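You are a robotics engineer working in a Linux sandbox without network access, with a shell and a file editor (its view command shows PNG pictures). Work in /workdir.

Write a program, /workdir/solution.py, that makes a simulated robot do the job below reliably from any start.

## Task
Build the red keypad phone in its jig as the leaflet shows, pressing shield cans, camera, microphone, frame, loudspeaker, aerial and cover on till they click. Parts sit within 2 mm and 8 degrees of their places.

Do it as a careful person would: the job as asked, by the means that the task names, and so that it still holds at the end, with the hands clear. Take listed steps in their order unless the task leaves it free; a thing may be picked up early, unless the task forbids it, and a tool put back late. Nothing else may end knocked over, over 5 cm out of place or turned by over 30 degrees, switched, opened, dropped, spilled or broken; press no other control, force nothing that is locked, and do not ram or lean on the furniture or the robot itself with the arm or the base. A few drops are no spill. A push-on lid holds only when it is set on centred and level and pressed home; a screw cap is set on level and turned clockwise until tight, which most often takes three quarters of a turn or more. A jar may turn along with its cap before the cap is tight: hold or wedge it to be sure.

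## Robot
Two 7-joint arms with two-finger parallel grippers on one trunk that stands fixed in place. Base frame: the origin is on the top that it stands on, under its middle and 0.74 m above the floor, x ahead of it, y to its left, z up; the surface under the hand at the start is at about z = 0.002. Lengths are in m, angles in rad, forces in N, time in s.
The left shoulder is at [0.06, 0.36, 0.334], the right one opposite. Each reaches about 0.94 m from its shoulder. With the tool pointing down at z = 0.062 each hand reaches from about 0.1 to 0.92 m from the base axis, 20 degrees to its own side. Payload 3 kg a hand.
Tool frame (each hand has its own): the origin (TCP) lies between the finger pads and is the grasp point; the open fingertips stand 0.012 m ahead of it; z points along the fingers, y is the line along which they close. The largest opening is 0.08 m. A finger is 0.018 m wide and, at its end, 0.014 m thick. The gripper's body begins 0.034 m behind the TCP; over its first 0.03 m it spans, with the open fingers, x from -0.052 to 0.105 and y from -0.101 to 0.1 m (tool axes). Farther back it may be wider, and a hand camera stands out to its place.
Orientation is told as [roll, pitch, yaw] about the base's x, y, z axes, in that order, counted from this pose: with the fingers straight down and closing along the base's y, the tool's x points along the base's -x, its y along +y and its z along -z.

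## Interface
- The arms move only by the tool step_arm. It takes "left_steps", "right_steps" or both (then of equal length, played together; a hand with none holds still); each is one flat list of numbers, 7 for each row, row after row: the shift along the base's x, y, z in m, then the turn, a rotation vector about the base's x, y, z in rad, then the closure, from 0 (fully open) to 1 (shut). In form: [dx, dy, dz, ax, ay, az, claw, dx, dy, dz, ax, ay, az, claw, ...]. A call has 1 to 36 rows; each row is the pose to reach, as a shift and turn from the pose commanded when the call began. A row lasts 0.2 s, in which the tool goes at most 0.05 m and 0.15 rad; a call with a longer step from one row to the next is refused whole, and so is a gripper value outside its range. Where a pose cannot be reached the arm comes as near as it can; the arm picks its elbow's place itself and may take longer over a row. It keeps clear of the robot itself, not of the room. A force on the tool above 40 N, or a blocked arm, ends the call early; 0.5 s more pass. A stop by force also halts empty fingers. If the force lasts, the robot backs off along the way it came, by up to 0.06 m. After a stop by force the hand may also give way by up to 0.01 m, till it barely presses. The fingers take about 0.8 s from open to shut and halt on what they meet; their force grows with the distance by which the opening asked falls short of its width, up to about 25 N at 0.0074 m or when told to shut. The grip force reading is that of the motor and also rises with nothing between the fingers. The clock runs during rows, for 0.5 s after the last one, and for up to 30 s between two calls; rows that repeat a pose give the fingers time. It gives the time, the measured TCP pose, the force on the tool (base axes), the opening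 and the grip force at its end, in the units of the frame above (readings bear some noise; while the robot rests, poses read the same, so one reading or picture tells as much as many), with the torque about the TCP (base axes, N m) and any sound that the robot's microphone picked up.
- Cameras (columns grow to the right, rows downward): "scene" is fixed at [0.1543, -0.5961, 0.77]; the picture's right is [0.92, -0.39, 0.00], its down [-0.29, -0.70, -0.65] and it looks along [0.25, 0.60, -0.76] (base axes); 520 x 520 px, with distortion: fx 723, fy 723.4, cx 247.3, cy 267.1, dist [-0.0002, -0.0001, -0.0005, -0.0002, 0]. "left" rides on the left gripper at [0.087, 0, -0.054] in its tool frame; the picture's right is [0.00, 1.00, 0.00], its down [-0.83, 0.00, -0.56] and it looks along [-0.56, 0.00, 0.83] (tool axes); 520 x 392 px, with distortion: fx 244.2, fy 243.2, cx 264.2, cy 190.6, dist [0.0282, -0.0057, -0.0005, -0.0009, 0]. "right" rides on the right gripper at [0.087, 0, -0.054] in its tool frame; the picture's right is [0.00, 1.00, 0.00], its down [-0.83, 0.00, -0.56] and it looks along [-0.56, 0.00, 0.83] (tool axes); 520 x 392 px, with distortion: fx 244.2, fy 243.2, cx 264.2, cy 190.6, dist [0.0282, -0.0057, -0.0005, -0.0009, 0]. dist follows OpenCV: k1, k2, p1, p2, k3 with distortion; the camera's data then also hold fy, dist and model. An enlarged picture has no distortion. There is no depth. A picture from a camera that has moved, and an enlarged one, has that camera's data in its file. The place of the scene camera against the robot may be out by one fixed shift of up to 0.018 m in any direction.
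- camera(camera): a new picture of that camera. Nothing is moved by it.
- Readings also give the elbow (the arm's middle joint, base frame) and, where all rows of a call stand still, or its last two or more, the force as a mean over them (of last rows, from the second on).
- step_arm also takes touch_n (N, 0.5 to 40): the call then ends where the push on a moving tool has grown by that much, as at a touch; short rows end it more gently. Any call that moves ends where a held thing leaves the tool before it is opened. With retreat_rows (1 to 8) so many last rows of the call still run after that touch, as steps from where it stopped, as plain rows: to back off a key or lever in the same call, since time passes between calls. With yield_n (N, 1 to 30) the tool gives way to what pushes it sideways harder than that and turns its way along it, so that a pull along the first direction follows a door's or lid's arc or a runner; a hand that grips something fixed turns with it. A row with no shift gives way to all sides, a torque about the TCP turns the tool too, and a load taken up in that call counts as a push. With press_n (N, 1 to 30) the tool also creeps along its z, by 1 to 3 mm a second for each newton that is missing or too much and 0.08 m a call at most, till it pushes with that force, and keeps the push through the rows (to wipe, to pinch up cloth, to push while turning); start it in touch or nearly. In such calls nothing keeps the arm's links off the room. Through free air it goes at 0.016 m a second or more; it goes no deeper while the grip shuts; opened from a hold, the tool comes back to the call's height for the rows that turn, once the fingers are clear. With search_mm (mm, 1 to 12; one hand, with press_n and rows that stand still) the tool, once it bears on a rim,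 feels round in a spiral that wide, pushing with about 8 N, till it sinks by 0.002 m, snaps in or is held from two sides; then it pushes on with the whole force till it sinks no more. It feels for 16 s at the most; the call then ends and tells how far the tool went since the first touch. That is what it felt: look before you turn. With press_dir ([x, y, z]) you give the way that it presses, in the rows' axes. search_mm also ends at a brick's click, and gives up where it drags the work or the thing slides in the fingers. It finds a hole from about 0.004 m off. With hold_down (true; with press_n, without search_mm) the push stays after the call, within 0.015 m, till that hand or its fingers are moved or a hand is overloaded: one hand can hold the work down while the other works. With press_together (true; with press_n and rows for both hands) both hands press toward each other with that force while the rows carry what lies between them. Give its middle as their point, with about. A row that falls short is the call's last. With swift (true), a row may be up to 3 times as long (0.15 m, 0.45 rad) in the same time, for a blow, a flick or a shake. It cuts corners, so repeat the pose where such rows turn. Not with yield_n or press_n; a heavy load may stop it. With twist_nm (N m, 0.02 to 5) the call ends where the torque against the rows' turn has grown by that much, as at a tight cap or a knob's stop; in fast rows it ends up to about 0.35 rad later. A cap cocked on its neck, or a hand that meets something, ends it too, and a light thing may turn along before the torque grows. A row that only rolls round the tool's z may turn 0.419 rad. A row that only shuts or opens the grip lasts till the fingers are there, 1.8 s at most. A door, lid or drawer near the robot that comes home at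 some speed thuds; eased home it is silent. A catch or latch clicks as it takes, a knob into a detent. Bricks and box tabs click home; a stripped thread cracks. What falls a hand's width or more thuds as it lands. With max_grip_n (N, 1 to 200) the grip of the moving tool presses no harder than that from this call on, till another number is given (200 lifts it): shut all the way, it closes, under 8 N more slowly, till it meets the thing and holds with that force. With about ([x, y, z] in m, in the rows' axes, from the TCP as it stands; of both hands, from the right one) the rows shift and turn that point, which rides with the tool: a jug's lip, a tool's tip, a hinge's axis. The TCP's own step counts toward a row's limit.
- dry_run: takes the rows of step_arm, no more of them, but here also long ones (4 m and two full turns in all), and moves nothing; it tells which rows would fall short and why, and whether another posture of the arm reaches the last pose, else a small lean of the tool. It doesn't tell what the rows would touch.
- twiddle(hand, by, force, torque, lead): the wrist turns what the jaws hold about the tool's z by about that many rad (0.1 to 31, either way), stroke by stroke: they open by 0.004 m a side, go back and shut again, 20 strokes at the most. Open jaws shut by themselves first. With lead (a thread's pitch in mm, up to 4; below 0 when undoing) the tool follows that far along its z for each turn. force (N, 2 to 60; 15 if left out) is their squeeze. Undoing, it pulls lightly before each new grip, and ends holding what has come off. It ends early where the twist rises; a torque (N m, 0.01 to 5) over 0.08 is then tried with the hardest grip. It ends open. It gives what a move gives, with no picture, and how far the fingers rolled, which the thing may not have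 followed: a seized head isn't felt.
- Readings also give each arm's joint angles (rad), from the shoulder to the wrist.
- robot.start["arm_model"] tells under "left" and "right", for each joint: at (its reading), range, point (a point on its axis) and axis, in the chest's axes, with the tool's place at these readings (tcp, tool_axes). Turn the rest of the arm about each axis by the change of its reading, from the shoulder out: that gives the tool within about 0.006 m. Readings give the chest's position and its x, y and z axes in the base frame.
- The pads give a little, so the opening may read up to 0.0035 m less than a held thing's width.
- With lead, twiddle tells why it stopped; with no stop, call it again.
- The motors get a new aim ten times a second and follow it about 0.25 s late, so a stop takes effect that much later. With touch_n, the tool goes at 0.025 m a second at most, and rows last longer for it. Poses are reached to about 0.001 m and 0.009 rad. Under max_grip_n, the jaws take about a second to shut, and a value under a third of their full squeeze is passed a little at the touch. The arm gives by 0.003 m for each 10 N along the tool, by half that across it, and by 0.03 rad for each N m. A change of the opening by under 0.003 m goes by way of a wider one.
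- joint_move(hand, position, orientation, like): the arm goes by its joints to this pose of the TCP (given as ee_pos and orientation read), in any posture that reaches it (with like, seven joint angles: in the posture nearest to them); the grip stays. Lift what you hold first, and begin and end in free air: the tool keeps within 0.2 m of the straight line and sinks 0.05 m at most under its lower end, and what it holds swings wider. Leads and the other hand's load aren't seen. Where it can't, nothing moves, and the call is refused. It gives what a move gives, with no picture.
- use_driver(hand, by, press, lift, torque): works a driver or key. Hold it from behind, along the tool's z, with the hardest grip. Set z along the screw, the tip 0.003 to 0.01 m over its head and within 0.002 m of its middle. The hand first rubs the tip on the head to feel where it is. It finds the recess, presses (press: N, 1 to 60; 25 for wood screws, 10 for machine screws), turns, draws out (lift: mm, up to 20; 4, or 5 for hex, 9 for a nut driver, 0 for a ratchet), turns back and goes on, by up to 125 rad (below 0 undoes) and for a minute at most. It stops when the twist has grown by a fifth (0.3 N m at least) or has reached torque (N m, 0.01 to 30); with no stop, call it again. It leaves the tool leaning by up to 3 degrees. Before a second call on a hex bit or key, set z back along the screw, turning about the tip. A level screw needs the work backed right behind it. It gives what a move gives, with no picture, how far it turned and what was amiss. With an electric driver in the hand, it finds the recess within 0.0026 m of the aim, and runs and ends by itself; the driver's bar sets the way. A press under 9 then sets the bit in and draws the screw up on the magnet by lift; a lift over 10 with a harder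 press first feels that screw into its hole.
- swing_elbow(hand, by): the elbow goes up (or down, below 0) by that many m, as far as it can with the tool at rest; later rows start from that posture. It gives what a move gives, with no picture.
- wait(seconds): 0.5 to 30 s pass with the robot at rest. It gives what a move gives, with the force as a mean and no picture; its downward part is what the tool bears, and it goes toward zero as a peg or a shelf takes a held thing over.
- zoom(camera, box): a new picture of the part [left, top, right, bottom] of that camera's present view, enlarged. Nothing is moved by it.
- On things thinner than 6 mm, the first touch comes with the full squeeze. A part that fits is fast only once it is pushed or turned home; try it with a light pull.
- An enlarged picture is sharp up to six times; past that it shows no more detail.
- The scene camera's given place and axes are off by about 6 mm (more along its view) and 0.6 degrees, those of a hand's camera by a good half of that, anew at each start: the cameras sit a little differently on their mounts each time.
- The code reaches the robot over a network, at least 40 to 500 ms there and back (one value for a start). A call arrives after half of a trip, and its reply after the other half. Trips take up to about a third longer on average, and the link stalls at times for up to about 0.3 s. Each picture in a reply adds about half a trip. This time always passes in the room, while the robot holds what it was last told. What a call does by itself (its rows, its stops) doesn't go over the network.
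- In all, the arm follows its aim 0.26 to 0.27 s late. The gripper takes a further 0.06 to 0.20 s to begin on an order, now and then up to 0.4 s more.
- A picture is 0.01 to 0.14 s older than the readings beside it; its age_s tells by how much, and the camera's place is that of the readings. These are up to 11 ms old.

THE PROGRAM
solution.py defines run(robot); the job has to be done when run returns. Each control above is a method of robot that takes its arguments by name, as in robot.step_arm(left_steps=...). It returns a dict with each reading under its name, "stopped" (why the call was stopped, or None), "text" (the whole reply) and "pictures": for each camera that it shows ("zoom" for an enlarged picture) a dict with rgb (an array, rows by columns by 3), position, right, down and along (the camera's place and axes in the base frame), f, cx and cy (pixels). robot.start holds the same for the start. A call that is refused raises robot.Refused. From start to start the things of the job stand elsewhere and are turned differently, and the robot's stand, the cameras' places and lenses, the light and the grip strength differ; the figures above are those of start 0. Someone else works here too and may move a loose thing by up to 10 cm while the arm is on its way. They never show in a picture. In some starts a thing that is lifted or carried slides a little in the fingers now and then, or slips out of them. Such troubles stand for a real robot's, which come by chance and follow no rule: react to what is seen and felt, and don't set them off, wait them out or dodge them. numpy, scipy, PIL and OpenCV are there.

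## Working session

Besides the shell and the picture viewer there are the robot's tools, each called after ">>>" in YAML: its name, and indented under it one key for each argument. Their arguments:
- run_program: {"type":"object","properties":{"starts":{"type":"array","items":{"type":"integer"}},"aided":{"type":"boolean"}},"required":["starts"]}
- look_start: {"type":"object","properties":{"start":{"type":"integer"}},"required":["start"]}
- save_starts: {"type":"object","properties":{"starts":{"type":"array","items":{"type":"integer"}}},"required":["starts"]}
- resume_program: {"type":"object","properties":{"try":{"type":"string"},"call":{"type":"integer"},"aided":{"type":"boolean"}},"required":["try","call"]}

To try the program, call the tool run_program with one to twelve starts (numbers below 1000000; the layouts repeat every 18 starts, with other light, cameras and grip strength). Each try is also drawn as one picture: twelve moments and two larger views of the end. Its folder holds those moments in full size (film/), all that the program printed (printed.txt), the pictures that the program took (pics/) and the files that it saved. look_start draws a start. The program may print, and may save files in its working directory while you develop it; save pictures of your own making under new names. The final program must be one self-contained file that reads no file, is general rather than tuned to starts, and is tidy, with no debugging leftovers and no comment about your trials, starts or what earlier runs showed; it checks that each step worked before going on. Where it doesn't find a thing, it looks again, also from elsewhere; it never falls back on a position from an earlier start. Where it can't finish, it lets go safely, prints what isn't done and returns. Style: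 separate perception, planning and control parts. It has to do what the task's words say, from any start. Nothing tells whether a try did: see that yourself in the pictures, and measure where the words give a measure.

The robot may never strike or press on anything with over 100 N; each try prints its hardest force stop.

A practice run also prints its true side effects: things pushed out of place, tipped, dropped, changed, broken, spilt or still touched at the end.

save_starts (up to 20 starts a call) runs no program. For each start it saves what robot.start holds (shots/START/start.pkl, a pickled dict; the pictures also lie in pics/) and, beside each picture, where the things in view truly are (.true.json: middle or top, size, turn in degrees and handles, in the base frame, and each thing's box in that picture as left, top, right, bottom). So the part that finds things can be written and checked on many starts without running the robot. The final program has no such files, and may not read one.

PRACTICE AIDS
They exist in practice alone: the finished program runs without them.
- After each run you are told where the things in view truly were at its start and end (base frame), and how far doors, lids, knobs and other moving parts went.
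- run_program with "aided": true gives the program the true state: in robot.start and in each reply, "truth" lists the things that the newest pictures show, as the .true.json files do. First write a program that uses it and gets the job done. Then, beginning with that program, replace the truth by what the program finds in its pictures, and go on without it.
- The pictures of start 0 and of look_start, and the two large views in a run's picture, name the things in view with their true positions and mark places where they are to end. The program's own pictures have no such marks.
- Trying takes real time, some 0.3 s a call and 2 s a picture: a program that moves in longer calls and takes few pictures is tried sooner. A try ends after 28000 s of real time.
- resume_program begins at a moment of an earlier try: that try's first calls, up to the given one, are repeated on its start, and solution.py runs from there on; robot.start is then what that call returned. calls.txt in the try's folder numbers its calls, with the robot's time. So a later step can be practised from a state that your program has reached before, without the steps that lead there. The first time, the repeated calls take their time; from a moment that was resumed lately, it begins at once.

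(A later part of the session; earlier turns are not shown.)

>>> run_program:
  starts: [18,23,26,29,31,33]
  aided: true

```text
start 18: the program ran to its end; ended at 1109 s after 1011 calls; force stops 0; side effects: none; picture: runs/067_start18/film.png
truly, at the start (base frame, m): front shell middle [0.536, 0.316, 0.006], turned -115.0 degrees; keypad middle [0.234, 0.167, 0.015], turned -111.0 degrees; display middle [0.267, 0.24, 0.015], turned -118.0 degrees; earpiece middle [0.33, -0.062, 0.015], turned -91.0 degrees; circuit board middle [0.3, 0.315, 0.015], turned -112.0 degrees; vibration motor middle [0.282, -0.153, 0.015], turned -91.0 degrees; earphone jack middle [0.281, -0.197, 0.016], turned -91.0 degrees; torch module middle [0.236, -0.058, 0.016], turned -91.0 degrees; sim card middle [0.233, -0.184, 0.013], turned -91.0 degrees; phone battery middle [0.421, -0.309, 0.006], turned 176.0 degrees; large shield can middle [0.353, -0.278, 0.003], turned -134.0 degrees; small shield can middle [0.328, -0.156, 0.012], turned -91.0 degrees; phone camera middle [0.327, -0.198, 0.016], turned -91.0 degrees; microphone middle [0.284, -0.057, 0.014], turned -91.0 degrees; inner frame middle [0.44, 0.156, 0.005], turned -2.0 degrees; round loudspeaker middle [0.283, -0.103, 0.016], turned -91.0 degrees
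truly, at the end (base frame, m): front shell middle [0.315, 0.02, 0.016], turned -90.0 degrees; circuit board middle [0.315, 0.02, 0.019], turned -90.0 degrees; vibration motor middle [0.32, -0.01, 0.017], turned -123.0 degrees; earphone jack middle [0.281, -0.197, 0.016], turned -91.0 degrees; torch module middle [0.435, 0.005, 0.005], turned -90.0 degrees; sim card middle [0.233, -0.184, 0.013], turned -91.0 degrees; phone battery middle [0.421, -0.309, 0.006], turned 176.0 degrees; phone camera middle [0.365, 0.02, 0.021], turned -90.0 degrees; inner frame middle [0.315, 0.02, 0.022], turned -90.0 degrees; round loudspeaker middle [0.283, -0.103, 0.016], turned -91.0 degrees; aerial middle [0.261, 0.02, 0.024], turned -90.0 degrees; back cover middle [0.447, -0.096, 0.008], turned -39.0 degrees
17] yaw -123.0 tilt 64 call 1009 real 851
  plan vibration motor 571.09 -450.17 13.10 yaw -108.0 tilt 0.0 aside None
the vibration motor is out of reach
== vibration motor clock 1074.3
 -- try vibration motor true [320 -10  17] yaw -123.0 tilt 64 call 1009 real 861
  plan vibration motor 571.09 -450.17 13.10 yaw -108.0 tilt 0.0 aside None
the vibration motor is out of reach
== vibration motor clock 1074.3
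 -- try vibration motor true [320 -10  17] yaw -123.0 tilt 64 call 1009 real 869
  plan vibration motor 571.09 -450.17 13.10 yaw -108.0 tilt 0.0 aside None
the vibration motor is out of reach
== vibration motor clock 1074.3
 -- try vibration motor true [320 -10  17] yaw -123.0 tilt 64 call 1009 real 875
  plan vibration motor 571.09 -450.17 13.10 yaw -108.0 tilt 0.0 aside None
the vibration motor is out of reach
== vibration motor clock 1074.3
 -- try vibration motor true [320 -10  17] yaw -123.0 tilt 64 call 1009 real 879
  plan vibration motor 571.09 -450.17 13.10 yaw -108.0 tilt 0.0 aside None
the vibration motor is out of reach
== vibration motor clock 1074.3
 -- try vibration motor true [320 -10  17] yaw -123.0 tilt 64 call 1009 real 884
  plan vibration motor 571.09 -450.17 13.10 yaw -108.0 tilt 0.0 aside None
the vibration motor is out of reach
== vibration motor clock 1074.3
 -- try vibration motor true [320 -10  17] yaw -123.0 tilt 64 call 1009 real 890
  plan vibration motor 571.09 -450.17 13.10 yaw -108.0 tilt 0.0 aside None
the vibration motor is out of reach
== vibration motor clock 1074.3
 -- try vibration motor true [320 -10  17] yaw -123.0 tilt 64 call 1009 real 896
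  plan vibration motor 571.09 -450.17 13.10 yaw -108.0 tilt 0.0 aside None
the vibration motor is out of reach
== vibration motor clock 1074.3
 -- try vibration motor true [320 -10  17] yaw -123.0 tilt 64 call 1009 real 900
  plan vibration motor 571.09 -450.17 13.10 yaw -108.0 tilt 0.0 aside None
the vibration motor is out of reach
== vibration motor clock 1074.3
 -- try vibration motor true [320 -10  17] yaw -123.0 tilt 64 call 1009 real 905
  plan vibration motor 571.09 -450.17 13.10 yaw -108.0 tilt 0.0 aside None
the vibration motor is out of reach
== vibration motor clock 1074.3
 -- try vibration motor true [320 -10  17] yaw -123.0 tilt 64 call 1009 real 910
  plan vibration motor 571.09 -450.17 13.10 yaw -108.0 tilt 0.0 aside None
the vibration motor is out of reach
Not fitted: vibration motor, loudspeaker, SIM card, torch, earphone jack, battery, back cover
clock 1109.3

start 23: the program ran to its end; ended at 1294 s after 1257 calls; force stops 0; side effects: none; picture: runs/067_start23/film.png
truly, at the start (base frame, m): front shell middle [0.429, 0.303, 0.006], turned 15.0 degrees; keypad middle [0.242, 0.151, 0.015], turned -78.0 degrees; display middle [0.23, 0.23, 0.015], turned -85.0 degrees; earpiece middle [0.33, -0.128, 0.015], turned -88.0 degrees; circuit board middle [0.218, 0.311, 0.015], turned -79.0 degrees; vibration motor middle [0.288, -0.222, 0.015], turned -88.0 degrees; earphone jack middle [0.289, -0.265, 0.016], turned -88.0 degrees; torch module middle [0.236, -0.13, 0.016], turned -88.0 degrees; sim card middle [0.241, -0.256, 0.013], turned -88.0 degrees; phone battery middle [0.43, -0.266, 0.006], turned -170.0 degrees; large shield can middle [0.318, 0.12, 0.006], turned -166.0 degrees; small shield can middle [0.334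, -0.222, 0.012], turned -88.0 degrees; phone camera middle [0.335, -0.264, 0.016], turned -88.0 degrees; microphone middle [0.284, -0.126, 0.014], turned -88.0 degrees; inner frame middle [0.44, 0.125, 0.005], turned -19.0 degrees; round loudspeaker middle [0.286, -0.172, 0.016], turned -88.0 degrees
truly, at the end (base frame, m): front shell middle [0.315, 0.02, 0.016], turned -90.0 degrees; back cover middle [0.315, 0.02, 0.025], turned -90.0 degrees; pillar middle [0.395, -0.445, 0.086], turned -90.0 degrees; gooseneck light middle [0.335, -0.454, 0.048], turned -90.0 degrees; gooseneck light middle [0.275, -0.454, 0.048], turned -90.0 degrees; microscope base middle [0.345, -0.595, 0.019], turned -90.0 degrees; peg rack middle [0.335, -0.445, 0.013], turned -90.0 degrees; microscope head middle [0.315, -0.735, 0.054], turned -6.0 degrees; eyecup middle [0.485, -0.505, 0.012], turned -90.0 degrees; clamp knob middle [0.365, -0.35, 0.014], turned -90.0 degrees
   before grip [-0.22  0.07  0.08] sup 0.86 F 0.3
    low 1 floor 48
HARNESS drop battery at 46.30 2.96 22.40 yaw -9.3 tilt 0.0
== battery clock 1206.0
 -- try battery true [313 -47  11] yaw -77.0 tilt 13 call 1168 real 946
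  plan battery 315.81 -19.74 11.45 yaw -99.2 tilt 0.0 direct ('left', 1, 'cost 10.8 open 60 turn 0', '2.96 0.00 17.09 yaw 0.0 tilt 17.2')
   steep 0.33 25.52 0.75 -0.00 yaw 22.0 tilt 0.0
    guise 0 0.39 sup 0.81 like 0.94 marks 0.91 corner 0.57 E 0.39 cred 1.0 313.21 -46.10 7.68 yaw -77.7 tilt 13.4 
    guise 1 0.34 sup 0.79 like 0.82 marks 0.35 corner 0.57 E 0.18 cred 0.8 312.80 -46.32 7.26 yaw -77.2 tilt 13.5 
   found guise 0 313.21 -46.10 7.68 yaw -77.7 tilt 13.4 sup 0.81 like 0.94 | true [313 -47  11] yaw -77.0 tilt 13
  plan battery 313.21 -46.10 7.68 yaw -77.7 tilt 13.4 direct ('left', 0, 'cost 0.8 open 45 turn 0', '0.00 0.00 16.45 yaw -90.0 tilt 0.0')
   before grip [-0.1  -0.74 -0.04] sup 0.79 F 0.2
   held [ 0.67 -0.77 -0.36] [-0.31 -0.83 -0.12] sup 0.80 w 39.40
    low 2 floor 54
   held [-0.06  0.33  0.48] [-0.48 -0.24  0.38] sup 0.74 w 39.40
   release at [0. 0. 0.] F 1.8
   host inner frame -0.11 -0.07 16.10 yaw -0.2 tilt 0.0
   host front shell -0.04 0.08 10.00 yaw -0.2 tilt 0.0 sup 0.84 vis 0.12
   RESULT battery [ 0.06 -0.39 -0.02] [-0.03  0.1  -0.34] misfit 0.49 0.02 sup 0.69 like 0.94 marks 0.61 | true [296  20  26] yaw -91.0 tilt 0
== back cover clock 1243.3
 -- try back cover None call 1209 real 975
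  plan back cover 447.48 -76.62 2.00 yaw -3.9 tilt 0.0 direct ('left', 0, 'cost 0.9 open 59 turn 0', '0.00 0.00 16.30 yaw -90.0 tilt 0.0')
   steep 0.74 -0.34 -0.37 -0.00 yaw -0.0 tilt 0.0
   found guise 0 447.09 -76.86 2.24 yaw -4.0 tilt 0.5 sup 0.92 like 0.97 | None
  plan back cover 447.10 -77.21 2.00 yaw -4.0 tilt 0.0 direct ('left', 0, 'cost 0.9 open 59 turn 0', '0.00 0.00 16.30 yaw -90.0 tilt 0.0')
   before grip [-0.09 -0.09  0.16] sup 0.88 F 0.4
   held [ 0.62 -0.05 -0.14] [0.02 0.07 0.22] sup 0.80 w 53.80
    low 1 floor 50
   held [-0.14 -0.21 -0.2 ] [-0.12  0.28 -0.03] sup 0.79 w 53.80
   release at [ 0. -0.  0.] F -0.4
   RESULT back cover [-0.49  0.12  0.49] [ 0.43  1.97 -0.13] misfit 0.40 1.86 sup 0.86 like 0.96 marks 0.90 | None
    press z 32.30 F -0.8
    press z 32.00 F 2.2
    press z 32.00 F 2.1
      heard snap at call 1248 step_arm
    press z 30.80 F 3.0
   RESULT back cover [ 0.19  0.01 -0.02] [0.13 0.09 0.01] misfit 0.21 0.16 sup 0.83 like 0.94 marks 0.89 | None
The phone is built.
clock 1294.1

start 26: the program ran to its end; ended at 1206 s after 560 calls; force stops 1, the hardest at 40 N; side effects: none; picture: runs/067_start26/film.png
truly, at the start (base frame, m): front shell middle [0.418, 0.218, 0.006], turned -159.0 degrees; keypad middle [0.249, 0.144, 0.015], turned -77.0 degrees; display middle [0.235, 0.223, 0.015], turned -84.0 degrees; earpiece middle [0.322, -0.087, 0.015], turned -90.0 degrees; circuit board middle [0.221, 0.304, 0.015], turned -78.0 degrees; vibration motor middle [0.277, -0.179, 0.015], turned -90.0 degrees; earphone jack middle [0.277, -0.223, 0.016], turned -90.0 degrees; torch module middle [0.228, -0.085, 0.016], turned -90.0 degrees; sim card middle [0.229, -0.211, 0.013], turned -90.0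 degrees; phone battery middle [0.429, -0.207, 0.006], turned -78.0 degrees; large shield can middle [0.189, 0.149, 0.007], turned -142.0 degrees; small shield can middle [0.323, -0.181, 0.012], turned -90.0 degrees; phone camera middle [0.323, -0.223, 0.016], turned -90.0 degrees; inner frame middle [0.446, -0.096, 0.005], turned 7.0 degrees; round loudspeaker middle [0.277, -0.129, 0.016], turned -90.0 degrees; aerial middle [0.229, -0.147, 0.015], turned -90.0 degrees
truly, at the end (base frame, m): front shell middle [0.315, 0.02, 0.016], turned -90.0 degrees; keypad middle [0.249, 0.144, 0.015], turned -77.0 degrees; display middle [0.235, 0.223, 0.015], turned -84.0 degrees; earpiece middle [0.373, 0.003, 0.015], turned -89.0 degrees; circuit board middle [0.221, 0.304, 0.015], turned -78.0 degrees; vibration motor middle [0.277, -0.179, 0.015], turned -90.0 degrees; earphone jack middle [0.277, -0.223, 0.016], turned -90.0 degrees; torch module middle [0.228, -0.085, 0.016], turned -90.0 degrees; sim card middle [0.229, -0.211, 0.013], turned -90.0 degrees; phone battery middle [0.429, -0.207, 0.006], turned -78.0 degrees; large shield can middle [0.189, 0.149, 0.007], turned -142.0 degrees; small shield can middle [0.323, -0.181, 0.012], turned -90.0 degrees; phone camera middle [0.323, -0.223, 0.016], turned -90.0 degrees; inner frame middle [0.446, -0.096, 0.005], turned 7.0 degrees; round loudspeaker middle [0.277, -0.129, 0.016], turned -90.0 degrees; aerial middle [0.229, -0.147, 0.015], turned -90.0 degrees
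 0.35 corner 0.54 E 0.18 cred 0.0 381.06 -0.42 12.96 yaw -90.0 tilt 5.3 
    guise 2 0.38 sup 0.64 like 0.92 marks 0.35 corner 0.79 E 0.00 cred 0.0 374.82 -10.70 9.26 yaw 0.2 tilt 7.1 sunk
   found guise 0 372.04 3.10 13.70 yaw -89.5 tilt 0.5 sup 0.84 like 0.99 | true [372   4  15] yaw -89.0 tilt 0
  plan earpiece 372.14 2.65 13.20 yaw -89.4 tilt 0.0 aside None
  slide to 394.42 22.40 13.20 yaw -89.4 tilt 0.0
    touch z 19.30 F 3.0
    drag z 12.10 F 3.2
== front shell clock 1130.0
 -- try front shell true [315  20  16] yaw -90.0 tilt 0 call 528 real 834
  plan earpiece 394.42 22.40 13.20 yaw -89.4 tilt 0.0 aside ('left', 0, 'cost 0.3 open 20 turn 0', '0.00 4.80 12.90 yaw 90.0 tilt 0.0')
   steep 0.18 7.06 -12.71 -0.00 yaw -0.6 tilt 0.0
    guise 0 0.76 sup 0.82 like 0.93 marks 0.95 corner 0.99 E 0.96 cred 1.0 372.07 3.51 14.29 yaw -89.1 tilt 1.2 
    guise 1 0.35 sup 0.76 like 0.75 marks 0.35 corner 0.65 E 0.18 cred 0.0 380.53 0.13 14.08 yaw -89.5 tilt 3.9 
    guise 2 0.46 sup 0.71 like 0.96 marks 0.35 corner 0.85 E 0.00 cred 0.0 383.04 0.18 9.70 yaw -89.8 tilt 0.9 sunk
   found guise 0 372.07 3.51 14.29 yaw -89.1 tilt 1.2 sup 0.82 like 0.93 | true [372   4  15] yaw -89.0 tilt 0
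  plan earpiece 372.14 3.51 14.27 yaw -89.2 tilt 0.0 aside None
  slide to 393.27 -5.21 14.27 yaw -94.9 tilt 0.0
    touch z 19.70 F 0.4
    drag z 16.50 F 2.6
== front shell clock 1166.1
 -- try front shell true [315  20  16] yaw -90.0 tilt 0 call 543 real 855
  plan earpiece 393.27 -5.21 14.27 yaw -94.9 tilt 0.0 aside ('left', 0, 'cost 0.3 open 20 turn 0', '0.00 4.80 12.90 yaw 90.0 tilt 0.0')
   steep 0.32 -16.09 -13.91 -0.00 yaw 4.8 tilt 0.0
    guise 0 0.75 sup 0.81 like 0.93 marks 0.90 corner 1.00 E 0.91 cred 1.0 372.82 3.04 13.71 yaw -89.4 tilt 0.7 
    guise 1 0.32 sup 0.74 like 0.64 marks 0.35 corner 0.62 E 0.00 cred 0.0 381.19 0.04 13.14 yaw -90.9 tilt 4.9 
    guise 2 0.41 sup 0.82 like 0.34 marks 0.35 corner 0.49 E 0.00 cred 0.8 379.97 14.90 10.21 yaw -90.1 tilt 1.7 
   found guise 0 372.82 3.04 13.71 yaw -89.4 tilt 0.7 sup 0.81 like 0.93 | true [373   3  15] yaw -89.0 tilt 0
  plan earpiece 373.23 2.84 13.20 yaw -89.3 tilt 0.0 aside None
  slide to 393.99 21.11 13.20 yaw -89.3 tilt 0.0
    touch z 19.40 F 3.2
    drag z 11.90 F 3.1
Not fitted: front shell, earpiece, display, keypad, circuit board, small shield can, large shield can, microphone, camera, inner frame, aerial, vibration motor, loudspeaker, SIM card, torch, earphone jack, battery, back cover
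clock 1205.9

start 29: the program ran to its end; ended at 1427 s after 905 calls; force stops 0; side effects: none; picture: runs/067_start29/film.png
truly, at the start (base frame, m): front shell middle [0.484, 0.356, 0.006], turned -133.0 degrees; keypad middle [0.239, 0.184, 0.015], turned -103.0 degrees; display middle [0.261, 0.26, 0.015], turned -110.0 degrees; earpiece middle [0.318, -0.105, 0.015], turned -112.0 degrees; circuit board middle [0.284, 0.339, 0.015], turned -104.0 degrees; sim card middle [0.184, -0.184, 0.013], turned -112.0 degrees; phone battery middle [0.416, -0.224, 0.006], turned 123.0 degrees; large shield can middle [0.356, 0.06, 0.013], turned 72.0 degrees; small shield can middle [0.282, -0.192, 0.012], turned -112.0 degrees; inner frame middle [0.427, 0.101, 0.005], turned 8.0 degrees; round loudspeaker middle [0.259, -0.126, 0.016], turned -112.0 degrees; aerial middle [0.208, -0.125, 0.015], turned -112.0 degrees; back cover middle [0.445, -0.062, 0.008], turned -14.0 degrees; leaflet middle [0.637, 0.04, 0.135], turned -92.0 degrees; clamp knob middle [0.365, -0.35, 0.014], turned -90.0 degrees; pillar middle [0.395, -0.445, 0.086], turned -90.0 degrees
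truly, at the end (base frame, m): front shell middle [0.315, 0.02, 0.016], turned -90.0 degrees; circuit board middle [0.315, 0.02, 0.019], turned -90.0 degrees; sim card middle [0.184, -0.184, 0.013], turned -112.0 degrees; phone battery middle [0.416, -0.224, 0.006], turned 123.0 degrees; large shield can middle [0.405, 0.215, 0.007], turned 8.0 degrees; small shield can middle [0.344, 0.006, 0.02], turned -90.0 degrees; inner frame middle [0.408, 0.241, 0.005], turned 8.0 degrees; round loudspeaker middle [0.259, -0.126, 0.016], turned -112.0 degrees; aerial middle [0.208, -0.125, 0.015], turned -112.0 degrees; back cover middle [0.445, -0.062, 0.008], turned -14.0 degrees; microscope head middle [0.315, -0.735, 0.054], turned -6.0 degrees; gooseneck light middle [0.275, -0.454, 0.048], turned -90.0 degrees; microscope base middle [0.345, -0.595, 0.019], turned -90.0 degrees; pillar middle [0.395, -0.445, 0.086], turned -90.0 degrees; gooseneck light middle [0.335, -0.454, 0.048], turned -90.0 degrees
lt 0.0
   neighbour inner frame 0.49 -0.32 7.30 -0.00 yaw 2.1 tilt 0.0
    guise 0 0.79 sup 0.80 like 0.99 marks 0.83 corner 0.98 E 0.93 cred 1.0 407.35 199.64 5.90 yaw -172.8 tilt 0.8 
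    guise 1 0.78 sup 0.82 like 0.99 marks 0.35 corner 0.98 E 0.60 cred 0.8 407.64 199.73 6.08 yaw -172.8 tilt 0.7 
   found guise 0 407.35 199.64 5.90 yaw -172.8 tilt 0.8 sup 0.80 like 0.99 | true [407 200   7] yaw 7.0 tilt 0
  plan large shield can 407.31 199.82 5.80 yaw -172.8 tilt 0.0 aside None
  slide to 406.37 207.26 5.80 yaw -172.8 tilt 0.0
    touch z 8.20 F 2.2
    drag z 8.00 F 0.6
== large shield can clock 1347.8
 -- try large shield can true [407 204   7] yaw 7.0 tilt 0 call 873 real 1088
  plan large shield can 406.37 207.26 5.80 yaw -172.8 tilt 0.0 direct ('left', 1, 'cost 1.4 open 25 turn 0', '0.00 0.00 12.80 yaw 0.0 tilt 0.0')
   steep 0.79 0.12 3.05 0.00 yaw 0.2 tilt 0.0
   neighbour inner frame 0.41 -0.18 3.98 -0.00 yaw -2.1 tilt 0.0
    guise 0 0.80 sup 0.80 like 1.00 marks 0.84 corner 1.00 E 0.94 cred 1.0 406.57 204.36 5.88 yaw -172.6 tilt 0.4 
    guise 1 0.81 sup 0.77 like 1.00 marks 0.35 corner 1.00 E 0.59 cred 0.8 406.81 204.42 6.02 yaw -172.2 tilt 0.5 
   found guise 0 406.57 204.36 5.88 yaw -172.6 tilt 0.4 sup 0.80 like 1.00 | true [407 204   7] yaw 7.0 tilt 0
  plan large shield can 406.51 204.55 5.80 yaw -172.6 tilt 0.0 aside None
  slide to 405.54 211.99 5.80 yaw -172.6 tilt 0.0
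    touch z 8.20 F 3.1
    drag z 8.10 F 3.0
== large shield can clock 1385.8
 -- try large shield can true [406 210   7] yaw 7.0 tilt 0 call 888 real 1118
  plan large shield can 405.54 211.99 5.80 yaw -172.6 tilt 0.0 direct ('left', 1, 'cost 1.4 open 25 turn 0', '0.00 0.00 12.80 yaw 0.0 tilt 0.0')
   steep 0.78 -0.37 1.81 0.00 yaw 0.1 tilt 0.0
   neighbour inner frame 0.50 0.59 5.45 -0.00 yaw 2.0 tilt 0.0
    guise 0 0.79 sup 0.84 like 0.99 marks 0.90 corner 0.99 E 1.03 cred 1.0 406.06 210.31 5.82 yaw -172.4 tilt 0.7 
    guise 1 0.78 sup 0.83 like 0.99 marks 0.35 corner 0.99 E 0.61 cred 0.8 406.50 210.41 6.17 yaw -172.4 tilt 0.4 
   found guise 0 406.06 210.31 5.82 yaw -172.4 tilt 0.7 sup 0.84 like 0.99 | true [406 210   7] yaw 7.0 tilt 0
  plan large shield can 406.08 210.42 5.80 yaw -172.5 tilt 0.0 aside None
  slide to 405.30 216.37 5.80 yaw -172.5 tilt 0.0
    touch z 8.20 F 0.1
    drag z 8.30 F 2.5
Not fitted: large shield can, microphone, camera, inner frame, aerial, vibration motor, loudspeaker, SIM card, torch, earphone jack, battery, back cover
clock 1426.5

start 31: the program ran to its end; ended at 1580 s after 1556 calls; force stops 1, the hardest at 40 N; side effects: none; picture: runs/067_start31/film.png
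truly, at the start (base frame, m): front shell middle [0.489, 0.365, 0.006], turned 156.0 degrees; keypad middle [0.203, 0.137, 0.015], turned -120.0 degrees; display middle [0.246, 0.205, 0.015], turned -127.0 degrees; earpiece middle [0.35, -0.109, 0.015], turned -91.0 degrees; circuit board middle [0.29, 0.274, 0.015], turned -121.0 degrees; vibration motor middle [0.302, -0.2, 0.015], turned -91.0 degrees; earphone jack middle [0.301, -0.244, 0.016], turned -91.0 degrees; torch module middle [0.256, -0.105, 0.016], turned -91.0 degrees; sim card middle [0.253, -0.231, 0.013], turned -91.0 degrees; phone battery middle [0.118, -0.194, 0.004], turned 137.0 degrees; large shield can middle [0.482, -0.211, 0.003], turned 73.0 degrees; small shield can middle [0.348, -0.203, 0.012], turned -91.0 degrees; phone camera middle [0.347, -0.245, 0.016], turned -91.0 degrees; inner frame middle [0.454, 0.171, 0.005], turned -156.0 degrees; round loudspeaker middle [0.303, -0.15, 0.016], turned -91.0 degrees; aerial middle [0.255, -0.167, 0.015], turned -91.0 degrees
truly, at the end (base frame, m): front shell middle [0.315, 0.02, 0.016], turned -90.0 degrees; inner frame middle [0.315, 0.02, 0.022], turned -90.0 degrees; back cover middle [0.315, 0.02, 0.025], turned -90.0 degrees; microscope head middle [0.315, -0.735, 0.054], turned -6.0 degrees; gooseneck light middle [0.275, -0.454, 0.048], turned -90.0 degrees; microscope base middle [0.345, -0.595, 0.019], turned -90.0 degrees; pillar middle [0.395, -0.445, 0.086], turned -90.0 degrees; gooseneck light middle [0.335, -0.454, 0.048], turned -90.0 degrees
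aw -113.9 tilt 23.9 
    guise 1 0.41 sup 0.71 like 0.80 marks 0.35 corner 0.56 E 0.17 cred 0.8 244.34 -34.63 9.58 yaw 66.6 tilt 22.4 
   found guise 0 244.78 -35.07 9.94 yaw -113.9 tilt 23.9 sup 0.73 like 0.93 | true [244 -36  13] yaw -114.0 tilt 23
  plan battery 244.78 -35.07 9.94 yaw -113.9 tilt 23.9 direct ('left', 1, 'cost 7.2 open 60 turn 0', '0.00 0.00 15.60 yaw 0.0 tilt 0.0')
   steep 0.41 -0.04 0.20 -0.02 yaw 0.3 tilt 0.2
    guise 0 0.40 sup 0.79 like 0.93 marks 0.90 corner 0.56 E 0.36 cred 1.0 244.92 -35.17 9.82 yaw -113.6 tilt 23.7 
    guise 1 0.35 sup 0.76 like 0.80 marks 0.35 corner 0.56 E 0.17 cred 0.8 244.34 -34.85 9.73 yaw 66.5 tilt 23.7 
   found guise 0 244.92 -35.17 9.82 yaw -113.6 tilt 23.7 sup 0.79 like 0.93 | true [244 -36  13] yaw -114.0 tilt 23
  plan battery 244.92 -35.17 9.82 yaw -113.6 tilt 23.7 direct ('left', 1, 'cost 5.7 open 60 turn 0', '0.00 0.00 15.60 yaw 0.0 tilt 0.0')
   before grip [-0.18  0.07 -0.06] sup 0.80 F 0.3
   held [ 0.58  0.46 -0.4 ] [-0.21 -0.13 -0.33] sup 0.83 w 54.30
    low 2 floor 56
   held [-0.35 -0.05  0.22] [0.   0.17 0.11] sup 0.85 w 54.30
   release at [-0.   -0.    1.79] F -0.2
   host inner frame 0.30 -0.24 16.10 yaw 0.1 tilt 0.0
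   host front shell 0.43 -0.06 10.00 yaw -0.3 tilt 0.0 sup 0.73 vis 0.22
   RESULT battery [0.22 0.59 0.09] [0.2  0.68 0.28] misfit 0.72 0.42 sup 0.75 like 0.93 marks 0.87 | true [296  20  26] yaw -90.0 tilt 0
== back cover clock 1523.3
 -- try back cover None call 1496 real 1196
  plan back cover 480.35 -76.87 2.00 yaw -1.0 tilt 0.0 direct ('left', 0, 'cost 2.4 open 59 turn 0', '0.00 0.00 16.30 yaw -90.0 tilt 0.0')
   steep 0.68 0.17 0.18 0.00 yaw -0.2 tilt 0.0
   found guise 0 480.75 -76.48 2.61 yaw -1.2 tilt 1.0 sup 0.88 like 0.99 | None
  plan back cover 480.83 -77.19 2.00 yaw -1.2 tilt 0.0 direct ('left', 0, 'cost 2.5 open 59 turn 0', '0.00 0.00 16.30 yaw -90.0 tilt 0.0')
   before grip [ 0.   -0.08  0.21] sup 0.87 F 2.9
   held [ 0.11 -0.33 -0.31] [ 0.2  -0.01  0.15] sup 0.82 w 53.60
    low 1 floor 50
   held [-0.14 -0.02 -0.07] [-0.05  0.25  0.01] sup 0.78 w 53.60
   release at [-0.  0.  0.] F 0.0
   RESULT back cover [-0.68 -0.16 -0.11] [0.08 1.3  0.3 ] misfit 0.77 0.59 sup 0.86 like 0.98 marks 0.89 | None
    press z 32.30 F 1.9
    press z 32.10 F 3.3
      heard snap at call 1546 step_arm
    press z 30.90 F 5.9
   RESULT back cover [-0.59 -0.03 -0.16] [-0.58  0.29 -0.35] misfit 0.77 0.60 sup 0.77 like 0.97 marks 0.88 | None
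The phone is built.
clock 1579.9

start 33: the program ran to its end; ended at 1512 s after 1284 calls; force stops 0; side effects: none; picture: runs/067_start33/film.png
truly, at the start (base frame, m): front shell middle [0.477, 0.355, 0.006], turned -90.0 degrees; keypad middle [0.276, 0.206, 0.015], turned -69.0 degrees; display middle [0.251, 0.282, 0.015], turned -76.0 degrees; earpiece middle [0.342, -0.071, 0.015], turned -85.0 degrees; circuit board middle [0.225, 0.36, 0.015], turned -70.0 degrees; vibration motor middle [0.303, -0.167, 0.015], turned -85.0 degrees; earphone jack middle [0.307, -0.21, 0.016], turned -85.0 degrees; torch module middle [0.248, -0.077, 0.016], turned -85.0 degrees; sim card middle [0.258, -0.202, 0.013], turned -85.0 degrees; phone battery middle [0.117, -0.06, 0.004], turned 140.0 degrees; large shield can middle [0.395, -0.013, 0.01], turned -9.0 degrees; small shield can middle [0.349, -0.165, 0.012], turned -85.0 degrees; phone camera middle [0.353, -0.207, 0.016], turned -85.0 degrees; inner frame middle [0.408, 0.21, 0.005], turned -5.0 degrees; round loudspeaker middle [0.299, -0.117, 0.016], turned -85.0 degrees; aerial middle [0.253, -0.139, 0.015], turned -85.0 degrees
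truly, at the end (base frame, m): front shell middle [0.315, 0.07, 0.016], turned -90.0 degrees; back cover middle [0.315, 0.07, 0.025], turned -90.0 degrees; microscope head middle [0.315, -0.685, 0.054], turned -6.0 degrees; microscope base middle [0.345, -0.545, 0.019], turned -90.0 degrees
t 0.0
   host front shell -0.70 0.11 10.00 yaw -0.0 tilt 0.0 sup 0.84 vis 0.22
   RESULT battery [-0.1   0.26  0.49] [ 0.26 -0.1  -0.03] misfit 0.28 0.64 sup 0.83 like 0.96 marks 0.91 | true [296  70  26] yaw -90.0 tilt 0
== back cover clock 1408.2
 -- try back cover None call 1201 real 1034
  plan back cover 430.21 -12.28 2.00 yaw 4.2 tilt 0.0 direct ('right', 0, 'cost 1.4 open 59 turn 0', '0.00 0.00 16.30 yaw 90.0 tilt 0.0')
   steep 0.81 0.34 -0.25 0.00 yaw -0.1 tilt 0.0
   found guise 0 430.57 -12.45 1.97 yaw 4.1 tilt 0.1 sup 0.92 like 0.98 | None
  plan back cover 430.56 -12.36 2.00 yaw 4.1 tilt 0.0 direct ('right', 0, 'cost 1.4 open 59 turn 0', '0.00 0.00 16.30 yaw 90.0 tilt 0.0')
   before grip [-0.11  0.37 -0.16] sup 0.86 F 1.0
    low 1 floor 50
HARNESS drop back cover at 38.57 57.72 22.40 yaw 42.0 tilt 0.0
== back cover clock 1430.6
 -- try back cover None call 1220 real 1048
  plan back cover 358.75 41.35 2.00 yaw -48.0 tilt 0.0 aside None
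   steep 0.31 13.45 2.59 -0.00 yaw 179.0 tilt 0.0
    guise 0 0.25 sup 0.50 like 0.95 marks 0.55 corner 1.00 E 0.25 cred 1.0 367.13 36.90 15.95 yaw -51.1 tilt 20.9 
    guise 1 0.39 sup 0.58 like 0.89 marks 0.35 corner 0.75 E 0.00 cred 0.8 370.36 33.09 0.90 yaw 131.0 tilt 1.0 sunk
   found guise 0 367.13 36.90 15.95 yaw -51.1 tilt 20.9 sup 0.50 like 0.95 | None
  plan back cover 358.75 41.35 2.00 yaw -48.0 tilt 0.0 aside None
   steep 0.37 14.07 8.16 -0.00 yaw -1.1 tilt 0.0
    guise 0 0.39 sup 0.88 like 0.99 marks 0.88 corner 1.00 E 0.75 cred 1.0 369.35 34.79 13.42 yaw -49.1 tilt 25.7 
    guise 1 0.45 sup 0.88 like 0.97 marks 0.35 corner 1.00 E 0.48 cred 0.8 369.15 35.13 12.60 yaw -49.1 tilt 25.8 
   found guise 0 369.35 34.79 13.42 yaw -49.1 tilt 25.7 sup 0.88 like 0.99 | None
  plan back cover 369.35 34.79 13.42 yaw -49.1 tilt 25.7 direct ('right', 0, 'cost 5.5 open 56 turn 0', '0.00 0.00 21.07 yaw 90.0 tilt 0.0')
   before grip [-0.    0.5  -0.14] sup 0.87 F -0.9
   held [0.09 0.15 0.03] [ 0.11 -0.97 -0.16] sup 0.87 w 53.90
    low 3 floor 65
   held [-0.05  0.03 -0.17] [0.06 0.33 0.14] sup 0.85 w 53.90
   release at [-0. -0.  0.] F 0.2
   RESULT back cover [ 0.34 -0.49  0.68] [ 0.34  0.06 -0.14] misfit 0.71 1.08 sup 0.88 like 0.99 marks 0.89 | None
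    press z 32.20 F 0.7
    press z 32.00 F 2.8
      heard snap at call 1275 step_arm
    press z 31.00 F 3.4
   RESULT back cover [ 0.28 -0.73 -0.23] [ 0.15  0.03 -0.08] misfit 0.84 -0.05 sup 0.86 like 0.98 marks 0.93 | None
The phone is built.
clock 1511.8
```

```bash
cd /workdir; for s in 18 23 26 29 31 33; do echo "--- $s"; grep -v "^ \|^==\|^clock" runs/067_start$s/printed.txt | uniq -c | cut -c1-130 | head -30; done
```

```text
--- 18
      1 calibrated right 11 ('314.98 20.03 2.00 yaw -89.9 tilt 0.0', 'sup 0.80') [ 2.56 -0.6   0.5 ] [ 2.09 -2.15 -4.62] 1.0034 [0
      1 calibrated left 11 ('315.19 20.04 2.00 yaw -90.2 tilt 0.0', 'sup 0.81') [-3.28  2.95  1.84] [-2.08  1.66  1.83] 1.0020 [0.
      1 HARNESS drop display at -9.45 14.19 17.20 yaw 9.6 tilt 0.0
      1 HARNESS drop keypad at -10.96 -44.99 17.20 yaw -16.2 tilt 0.0
      1 HARNESS drop circuit board at -70.27 -22.92 17.20 yaw 25.0 tilt 0.0
      2 stopped (left hand): the held thing left the tool; the commanded pose is now the measured one
      1 HARNESS drop large shield can at 46.53 46.00 9.45 yaw -22.1 tilt 0.0
      1 stopped (left hand): the held thing left the tool; the commanded pose is now the measured one
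      1 the large shield can has not gone into its place
      1 HARNESS drop aerial at 86.65 -70.66 16.70 yaw 5.2 tilt 0.0
      1 HARNESS drop vibration motor at 31.63 4.81 17.20 yaw -17.9 tilt 0.0
     15 the vibration motor is out of reach
      1 Not fitted: vibration motor, loudspeaker, SIM card, torch, earphone jack, battery, back cover
--- 23
      1 calibrated right 11 ('315.16 20.02 2.00 yaw -90.0 tilt 0.0', 'sup 0.79') [0.48 2.43 1.15] [-2.17  4.32  2.64] 1.0026 [0.33
      1 calibrated left 11 ('315.19 19.95 2.00 yaw -90.0 tilt 0.0', 'sup 0.79') [-0.42  1.97  5.08] [ 4.39 -3.66  2.92] 1.0024 [0.
      1 HARNESS drop keypad at -28.45 -32.55 17.20 yaw 5.5 tilt 0.0
      1 the keypad has not gone into its place
      1 HARNESS drop circuit board at -72.08 -39.18 9.45 yaw 5.1 tilt 0.0
      1 HARNESS drop camera at 66.90 28.68 0.00 yaw 22.0 tilt 0.0
      1 HARNESS drop aerial at 110.16 -64.36 4.00 yaw -7.9 tilt 0.0
      1 HARNESS drop loudspeaker at 38.58 13.84 17.20 yaw -17.9 tilt 0.0
      1 the SIM card has moved
      1 refused
      1 HARNESS drop torch at 24.20 52.81 22.40 yaw 20.6 tilt 0.0
      1 HARNESS drop battery at 46.30 2.96 22.40 yaw -9.3 tilt 0.0
      1 The phone is built.
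--- 26
      1 calibrated right 11 ('315.11 19.85 2.00 yaw -90.0 tilt 0.0', 'sup 0.80') [ 0.02 -2.56 -4.47] [ 5.23 -6.28  2.41] 1.0001 [0
      1 calibrated left 11 ('315.08 19.93 2.00 yaw -90.1 tilt 0.0', 'sup 0.80') [-1.64  0.54  3.54] [-2.12  4.72 -1.48] 1.0013 [0.
      1 HARNESS drop earpiece at 8.24 53.56 14.80 yaw 19.3 tilt 0.0
      1 the earpiece has not gone into its place
      1 stopped (left hand): the force on the tool passed its limit at 40 N (the readings are from after the stop); the commanded 
      1 the phone has been shaken
      1 Not fitted: front shell, earpiece, display, keypad, circuit board, small shield can, large shield can, microphone, camera,
--- 29
      1 calibrated right 11 ('315.15 19.85 2.00 yaw -90.1 tilt 0.0', 'sup 0.77') [-0.1  -0.95 -1.21] [ 4.92 -3.79 -0.46] 1.0002 [0
      1 calibrated left 11 ('315.14 19.89 2.00 yaw -90.1 tilt 0.0', 'sup 0.79') [-3.22  0.91 -2.6 ] [ 0.79 -2.37 -4.55] 0.9997 [0.
      1 the large shield can has moved
      1 stopped (left hand): the held thing left the tool; the commanded pose is now the measured one
      1 HARNESS drop display at -103.47 -10.97 4.00 yaw -15.3 tilt 0.0
      1 HARNESS drop keypad at -83.07 -52.45 -0.00 yaw 3.6 tilt 0.0
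      1 stopped (right hand): the held thing left the tool; the commanded pose is now the measured one
      1 the circuit board is not in the fingers
      1 HARNESS drop large shield can at -44.93 112.87 3.80 yaw 96.7 tilt 0.0
      1 Not fitted: large shield can, microphone, camera, inner frame, aerial, vibration motor, loudspeaker, SIM card, torch, earp
--- 31
      1 calibrated right 11 ('315.09 20.01 2.00 yaw -90.0 tilt 0.0', 'sup 0.80') [ 3.93 -1.77  2.17] [-1.21  4.9   0.85] 1.0045 [0
      1 calibrated left 11 ('315.17 20.05 2.00 yaw -90.1 tilt 0.0', 'sup 0.80') [ 1.97 -0.47 -5.09] [ 5.33 -4.25 -2.2 ] 1.0032 [0.
      1 HARNESS drop keypad at 2.16 -39.88 17.20 yaw 18.1 tilt 0.0
      1 stopped (right hand): the force on the tool passed its limit at 40 N (the readings are from after the stop); the commanded
      1 the phone has been shaken
      1 stopped (right hand): the held thing left the tool; the commanded pose is now the measured one
      1 HARNESS drop large shield can at 77.50 82.66 -0.00 yaw -11.8 tilt 0.0
      1 HARNESS drop aerial at 58.24 -37.33 9.45 yaw -3.8 tilt 0.0
      1 HARNESS drop vibration motor at 53.04 11.17 -0.00 yaw -32.4 tilt 0.0
      3 the fingers meet something beside the vibration motor
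      1 HARNESS drop loudspeaker at 56.04 9.33 9.45 yaw 17.2 tilt 0.0
      2 refused
      1 HARNESS drop battery at 52.78 -60.36 24.50 yaw -55.4 tilt 0.0
      1 The phone is built.
--- 33
      1 calibrated right 11 ('314.94 70.15 2.00 yaw -90.1 tilt 0.0', 'sup 0.81') [-0.66  1.13 -5.77] [2.1  3.47 3.52] 1.0000 [0.18
      1 calibrated left 11 ('314.96 70.00 2.00 yaw -90.0 tilt 0.0', 'sup 0.81') [-0.19  3.69  4.16] [-2.19  1.13 -3.64] 1.0015 [0.
      1 HARNESS drop small shield can at 54.82 21.88 -0.00 yaw -6.8 tilt 0.0
      1 stopped (left hand): the held thing left the tool; the commanded pose is now the measured one
      1 HARNESS drop microphone at 85.34 -28.20 -0.00 yaw 4.3 tilt 0.0
      1 HARNESS drop camera at 26.32 42.92 17.20 yaw 0.4 tilt 0.0
      1 the camera has not gone into its place
      1 HARNESS drop aerial at 17.86 -44.64 22.50 yaw -24.1 tilt 0.0
      1 HARNESS drop vibration motor at 87.78 -2.19 -0.00 yaw -1.3 tilt 0.0
      1 HARNESS drop loudspeaker at 72.17 -4.79 -0.00 yaw 2.7 tilt 0.0
      1 HARNESS drop torch at 26.90 35.53 22.40 yaw -4.8 tilt 0.0
      1 the torch has not gone into its place
      1 HARNESS drop battery at 29.93 -75.78 24.60 yaw -12.0 tilt 0.0
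      1 stopped (right hand): the held thing left the tool; the commanded pose is now the measured one
      1 HARNESS drop back cover at 38.57 57.72 22.40 yaw 42.0 tilt 0.0
      1 The phone is built.
```

```bash
cd /workdir; grep -A60 "HARNESS drop large shield can" runs/067_start29/printed.txt | grep -v guise | cut -c1-160; ls runs/067_start29/*found_large* | head -30 | tr '\n' ' '; echo; grep -B3 -A48 "HARNESS drop vibration" runs/067_start18/printed.txt | cut -c1-170; ls runs/067_start18/*.pkl | tail -12
```

```text
HARNESS drop large shield can at -44.93 112.87 3.80 yaw 96.7 tilt 0.0
== large shield can clock 807.9
 -- try large shield can true [429  65   7] yaw 7.0 tilt 0 call 658 real 604
  plan large shield can 393.69 50.17 11.45 yaw -173.1 tilt 0.0 direct ('left', 1, 'cost 1.4 open 25 turn 0', '0.00 0.00 12.80 yaw 0.0 tilt 0.0')
   steep 0.13 18.43 -8.10 -0.00 yaw -7.4 tilt 0.0
  plan large shield can 393.69 50.17 11.45 yaw -173.1 tilt 0.0 direct ('left', 1, 'cost 1.4 open 25 turn 0', '0.00 0.00 12.80 yaw 0.0 tilt 0.0')
   steep 0.16 18.61 -9.19 0.00 yaw -7.1 tilt 0.0
  plan large shield can 429.66 64.79 2.00 yaw -173.5 tilt 0.0 aside None
   steep 0.55 1.39 0.75 0.00 yaw 0.7 tilt 0.0
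   neighbour inner frame 0.21 0.44 1.04 -0.00 yaw -0.2 tilt 0.0
  plan large shield can 428.87 64.56 5.80 yaw -173.3 tilt 0.0 aside None
  slide to 424.13 79.11 5.80 yaw -173.3 tilt 0.0
    touch z 8.20 F 2.9
    drag z 8.00 F 1.7
== large shield can clock 876.2
 -- try large shield can true [424  78   7] yaw 7.0 tilt 0 call 693 real 670
  plan large shield can 424.13 79.11 5.80 yaw -173.3 tilt 0.0 direct ('left', 1, 'cost 4.4 open 22 turn 0', '0.00 0.00 12.80 yaw 0.0 tilt 0.0')
   steep 0.83 -0.25 1.48 0.00 yaw -0.1 tilt 0.0
   neighbour inner frame 0.45 -0.98 13.67 -0.00 yaw -0.2 tilt 0.0
  plan large shield can 424.47 77.69 5.80 yaw -173.3 tilt 0.0 aside None
  slide to 422.56 94.08 5.80 yaw -173.3 tilt 0.0
    touch z 8.10 F 2.7
    drag z 8.20 F 2.6
== large shield can clock 919.6
 -- try large shield can true [422  92   7] yaw 7.0 tilt 0 call 708 real 713
  plan large shield can 422.56 94.08 5.80 yaw -173.3 tilt 0.0 direct ('left', 1, 'cost 1.4 open 25 turn 0', '0.00 0.00 12.80 yaw 0.0 tilt 0.0')
   steep 0.82 0.80 1.78 0.00 yaw 0.1 tilt 0.0
   neighbour inner frame 0.46 -0.28 13.93 -0.00 yaw -0.1 tilt 0.0
  plan large shield can 422.00 92.56 5.80 yaw -173.1 tilt 0.0 aside None
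  slide to 420.20 107.45 5.80 yaw -173.1 tilt 0.0
    touch z 8.10 F 1.8
    drag z 8.10 F 2.6
== large shield can clock 963.3
 -- try large shield can true [420 107   7] yaw 7.0 tilt 0 call 723 real 756
  plan large shield can 420.20 107.45 5.80 yaw -173.1 tilt 0.0 direct ('left', 1, 'cost 1.3 open 25 turn 0', '0.00 0.00 12.80 yaw 0.0 tilt 0.0')
   steep 0.82 0.11 0.21 0.00 yaw -0.1 tilt 0.0
   neighbour inner frame 0.45 0.24 14.76 -0.00 yaw 0.1 tilt 0.0
  plan large shield can 420.42 107.41 5.80 yaw -173.0 tilt 0.0 aside None
  slide to 418.60 122.30 5.80 yaw -173.0 tilt 0.0
    touch z 8.10 F 2.9
    drag z 8.10 F 2.8
== large shield can clock 1001.5
 -- try large shield can true [419 121   7] yaw 7.0 tilt 0 call 738 real 787
runs/067_start29/004_found_large_shield_can.pkl runs/067_start29/006_found_large_shield_can.pkl runs/067_start29/022_found_large_shield_can.pkl runs/067_start29/050_found_large_shield_can.pkl runs/067_start29/052_found_large_shield_can.pkl runs/067_start29/054_found_large_shield_can.pkl runs/067_start29/055_found_large_shield_can.pkl runs/067_start29/056_found_large_shield_can.pkl runs/067_start29/057_found_large_shield_can.pkl runs/067_start29/058_found_large_shield_can.pkl runs/067_start29/059_found_large_shield_can.pkl runs/067_start29/060_found_large_shield_can.pkl runs/067_start29/061_found_large_shield_can.pkl runs/067_start29/062_found_large_shield_can.pkl runs/067_start29/063_found_large_shield_can.pkl runs/067_start29/064_found_large_shield_can.pkl runs/067_start29/065_found_large_shield_can.pkl runs/067_start29/066_found_large_shield_can.pkl runs/067_start29/067_found_large_shield_can.pkl runs/067_start29/068_found_large_shield_can.pkl runs/067_start29/069_found_large_shield_can.pkl 
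  plan vibration motor 282.14 -153.48 13.10 yaw -91.0 tilt 0.0 direct ('left', 1, 'cost 1.9 open 15 turn 0', '0.00 0.00 12.70 yaw 0.0 tilt 0.0')
   before grip [ 0.39  0.05 -0.02] sup 0.83 F -0.2
    low 1 floor 44
HARNESS drop vibration motor at 31.63 4.81 17.20 yaw -17.9 tilt 0.0
== vibration motor clock 1018.3
 -- try vibration motor true [320 -10  17] yaw -123.0 tilt 64 call 947 real 772
  plan vibration motor 329.26 -2.39 21.90 yaw -108.0 tilt 0.0 aside None
   steep 0.06 9.93 -6.80 -0.00 yaw 0.0 tilt 0.0
  plan vibration motor 618.39 -99.83 13.10 yaw -108.0 tilt 0.0 aside None
   steep 0.00 1.51 -0.99 -0.00 yaw 0.0 tilt 0.0
  plan vibration motor 428.95 11.50 13.10 yaw -108.0 tilt 0.0 direct ('right', 1, 'cost 1.9 open 15 turn 0', '0.00 0.00 12.70 yaw 180.0 tilt 0.0')
   steep 0.07 3.96 5.78 0.00 yaw 0.0 tilt 0.0
  plan vibration motor 571.09 -450.17 13.10 yaw -108.0 tilt 0.0 aside None
the vibration motor is out of reach
== vibration motor clock 1074.3
 -- try vibration motor true [320 -10  17] yaw -123.0 tilt 64 call 1009 real 830
  plan vibration motor 571.09 -450.17 13.10 yaw -108.0 tilt 0.0 aside None
the vibration motor is out of reach
== vibration motor clock 1074.3
 -- try vibration motor true [320 -10  17] yaw -123.0 tilt 64 call 1009 real 835
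  plan vibration motor 571.09 -450.17 13.10 yaw -108.0 tilt 0.0 aside None
the vibration motor is out of reach
== vibration motor clock 1074.3
 -- try vibration motor true [320 -10  17] yaw -123.0 tilt 64 call 1009 real 841
  plan vibration motor 571.09 -450.17 13.10 yaw -108.0 tilt 0.0 aside None
the vibration motor is out of reach
== vibration motor clock 1074.3
 -- try vibration motor true [320 -10  17] yaw -123.0 tilt 64 call 1009 real 851
  plan vibration motor 571.09 -450.17 13.10 yaw -108.0 tilt 0.0 aside None
the vibration motor is out of reach
== vibration motor clock 1074.3
 -- try vibration motor true [320 -10  17] yaw -123.0 tilt 64 call 1009 real 861
  plan vibration motor 571.09 -450.17 13.10 yaw -108.0 tilt 0.0 aside None
the vibration motor is out of reach
== vibration motor clock 1074.3
 -- try vibration motor true [320 -10  17] yaw -123.0 tilt 64 call 1009 real 869
  plan vibration motor 571.09 -450.17 13.10 yaw -108.0 tilt 0.0 aside None
the vibration motor is out of reach
== vibration motor clock 1074.3
 -- try vibration motor true [320 -10  17] yaw -123.0 tilt 64 call 1009 real 875
  plan vibration motor 571.09 -450.17 13.10 yaw -108.0 tilt 0.0 aside None
the vibration motor is out of reach
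== vibration motor clock 1074.3
 -- try vibration motor true [320 -10  17] yaw -123.0 tilt 64 call 1009 real 879
  plan vibration motor 571.09 -450.17 13.10 yaw -108.0 tilt 0.0 aside None
the vibration motor is out of reach
== vibration motor clock 1074.3
 -- try vibration motor true [320 -10  17] yaw -123.0 tilt 64 call 1009 real 884
  plan vibration motor 571.09 -450.17 13.10 yaw -108.0 tilt 0.0 aside None
the vibration motor is out of reach
== vibration motor clock 1074.3
 -- try vibration motor true [320 -10  17] yaw -123.0 tilt 64 call 1009 real 890
runs/067_start18/070_found_aerial.pkl
runs/067_start18/071_held_aerial.pkl
runs/067_start18/072_held_aerial.pkl
runs/067_start18/073_found_aerial.pkl
runs/067_start18/074_held_aerial.pkl
runs/067_start18/075_held_aerial.pkl
runs/067_start18/076_set_aerial.pkl
runs/067_start18/077_set_aerial.pkl
runs/067_start18/078_found_vibration_motor.pkl
runs/067_start18/079_steep_vibration_motor.pkl
runs/067_start18/080_steep_vibration_motor.pkl
runs/067_start18/081_steep_vibration_motor.pkl
```

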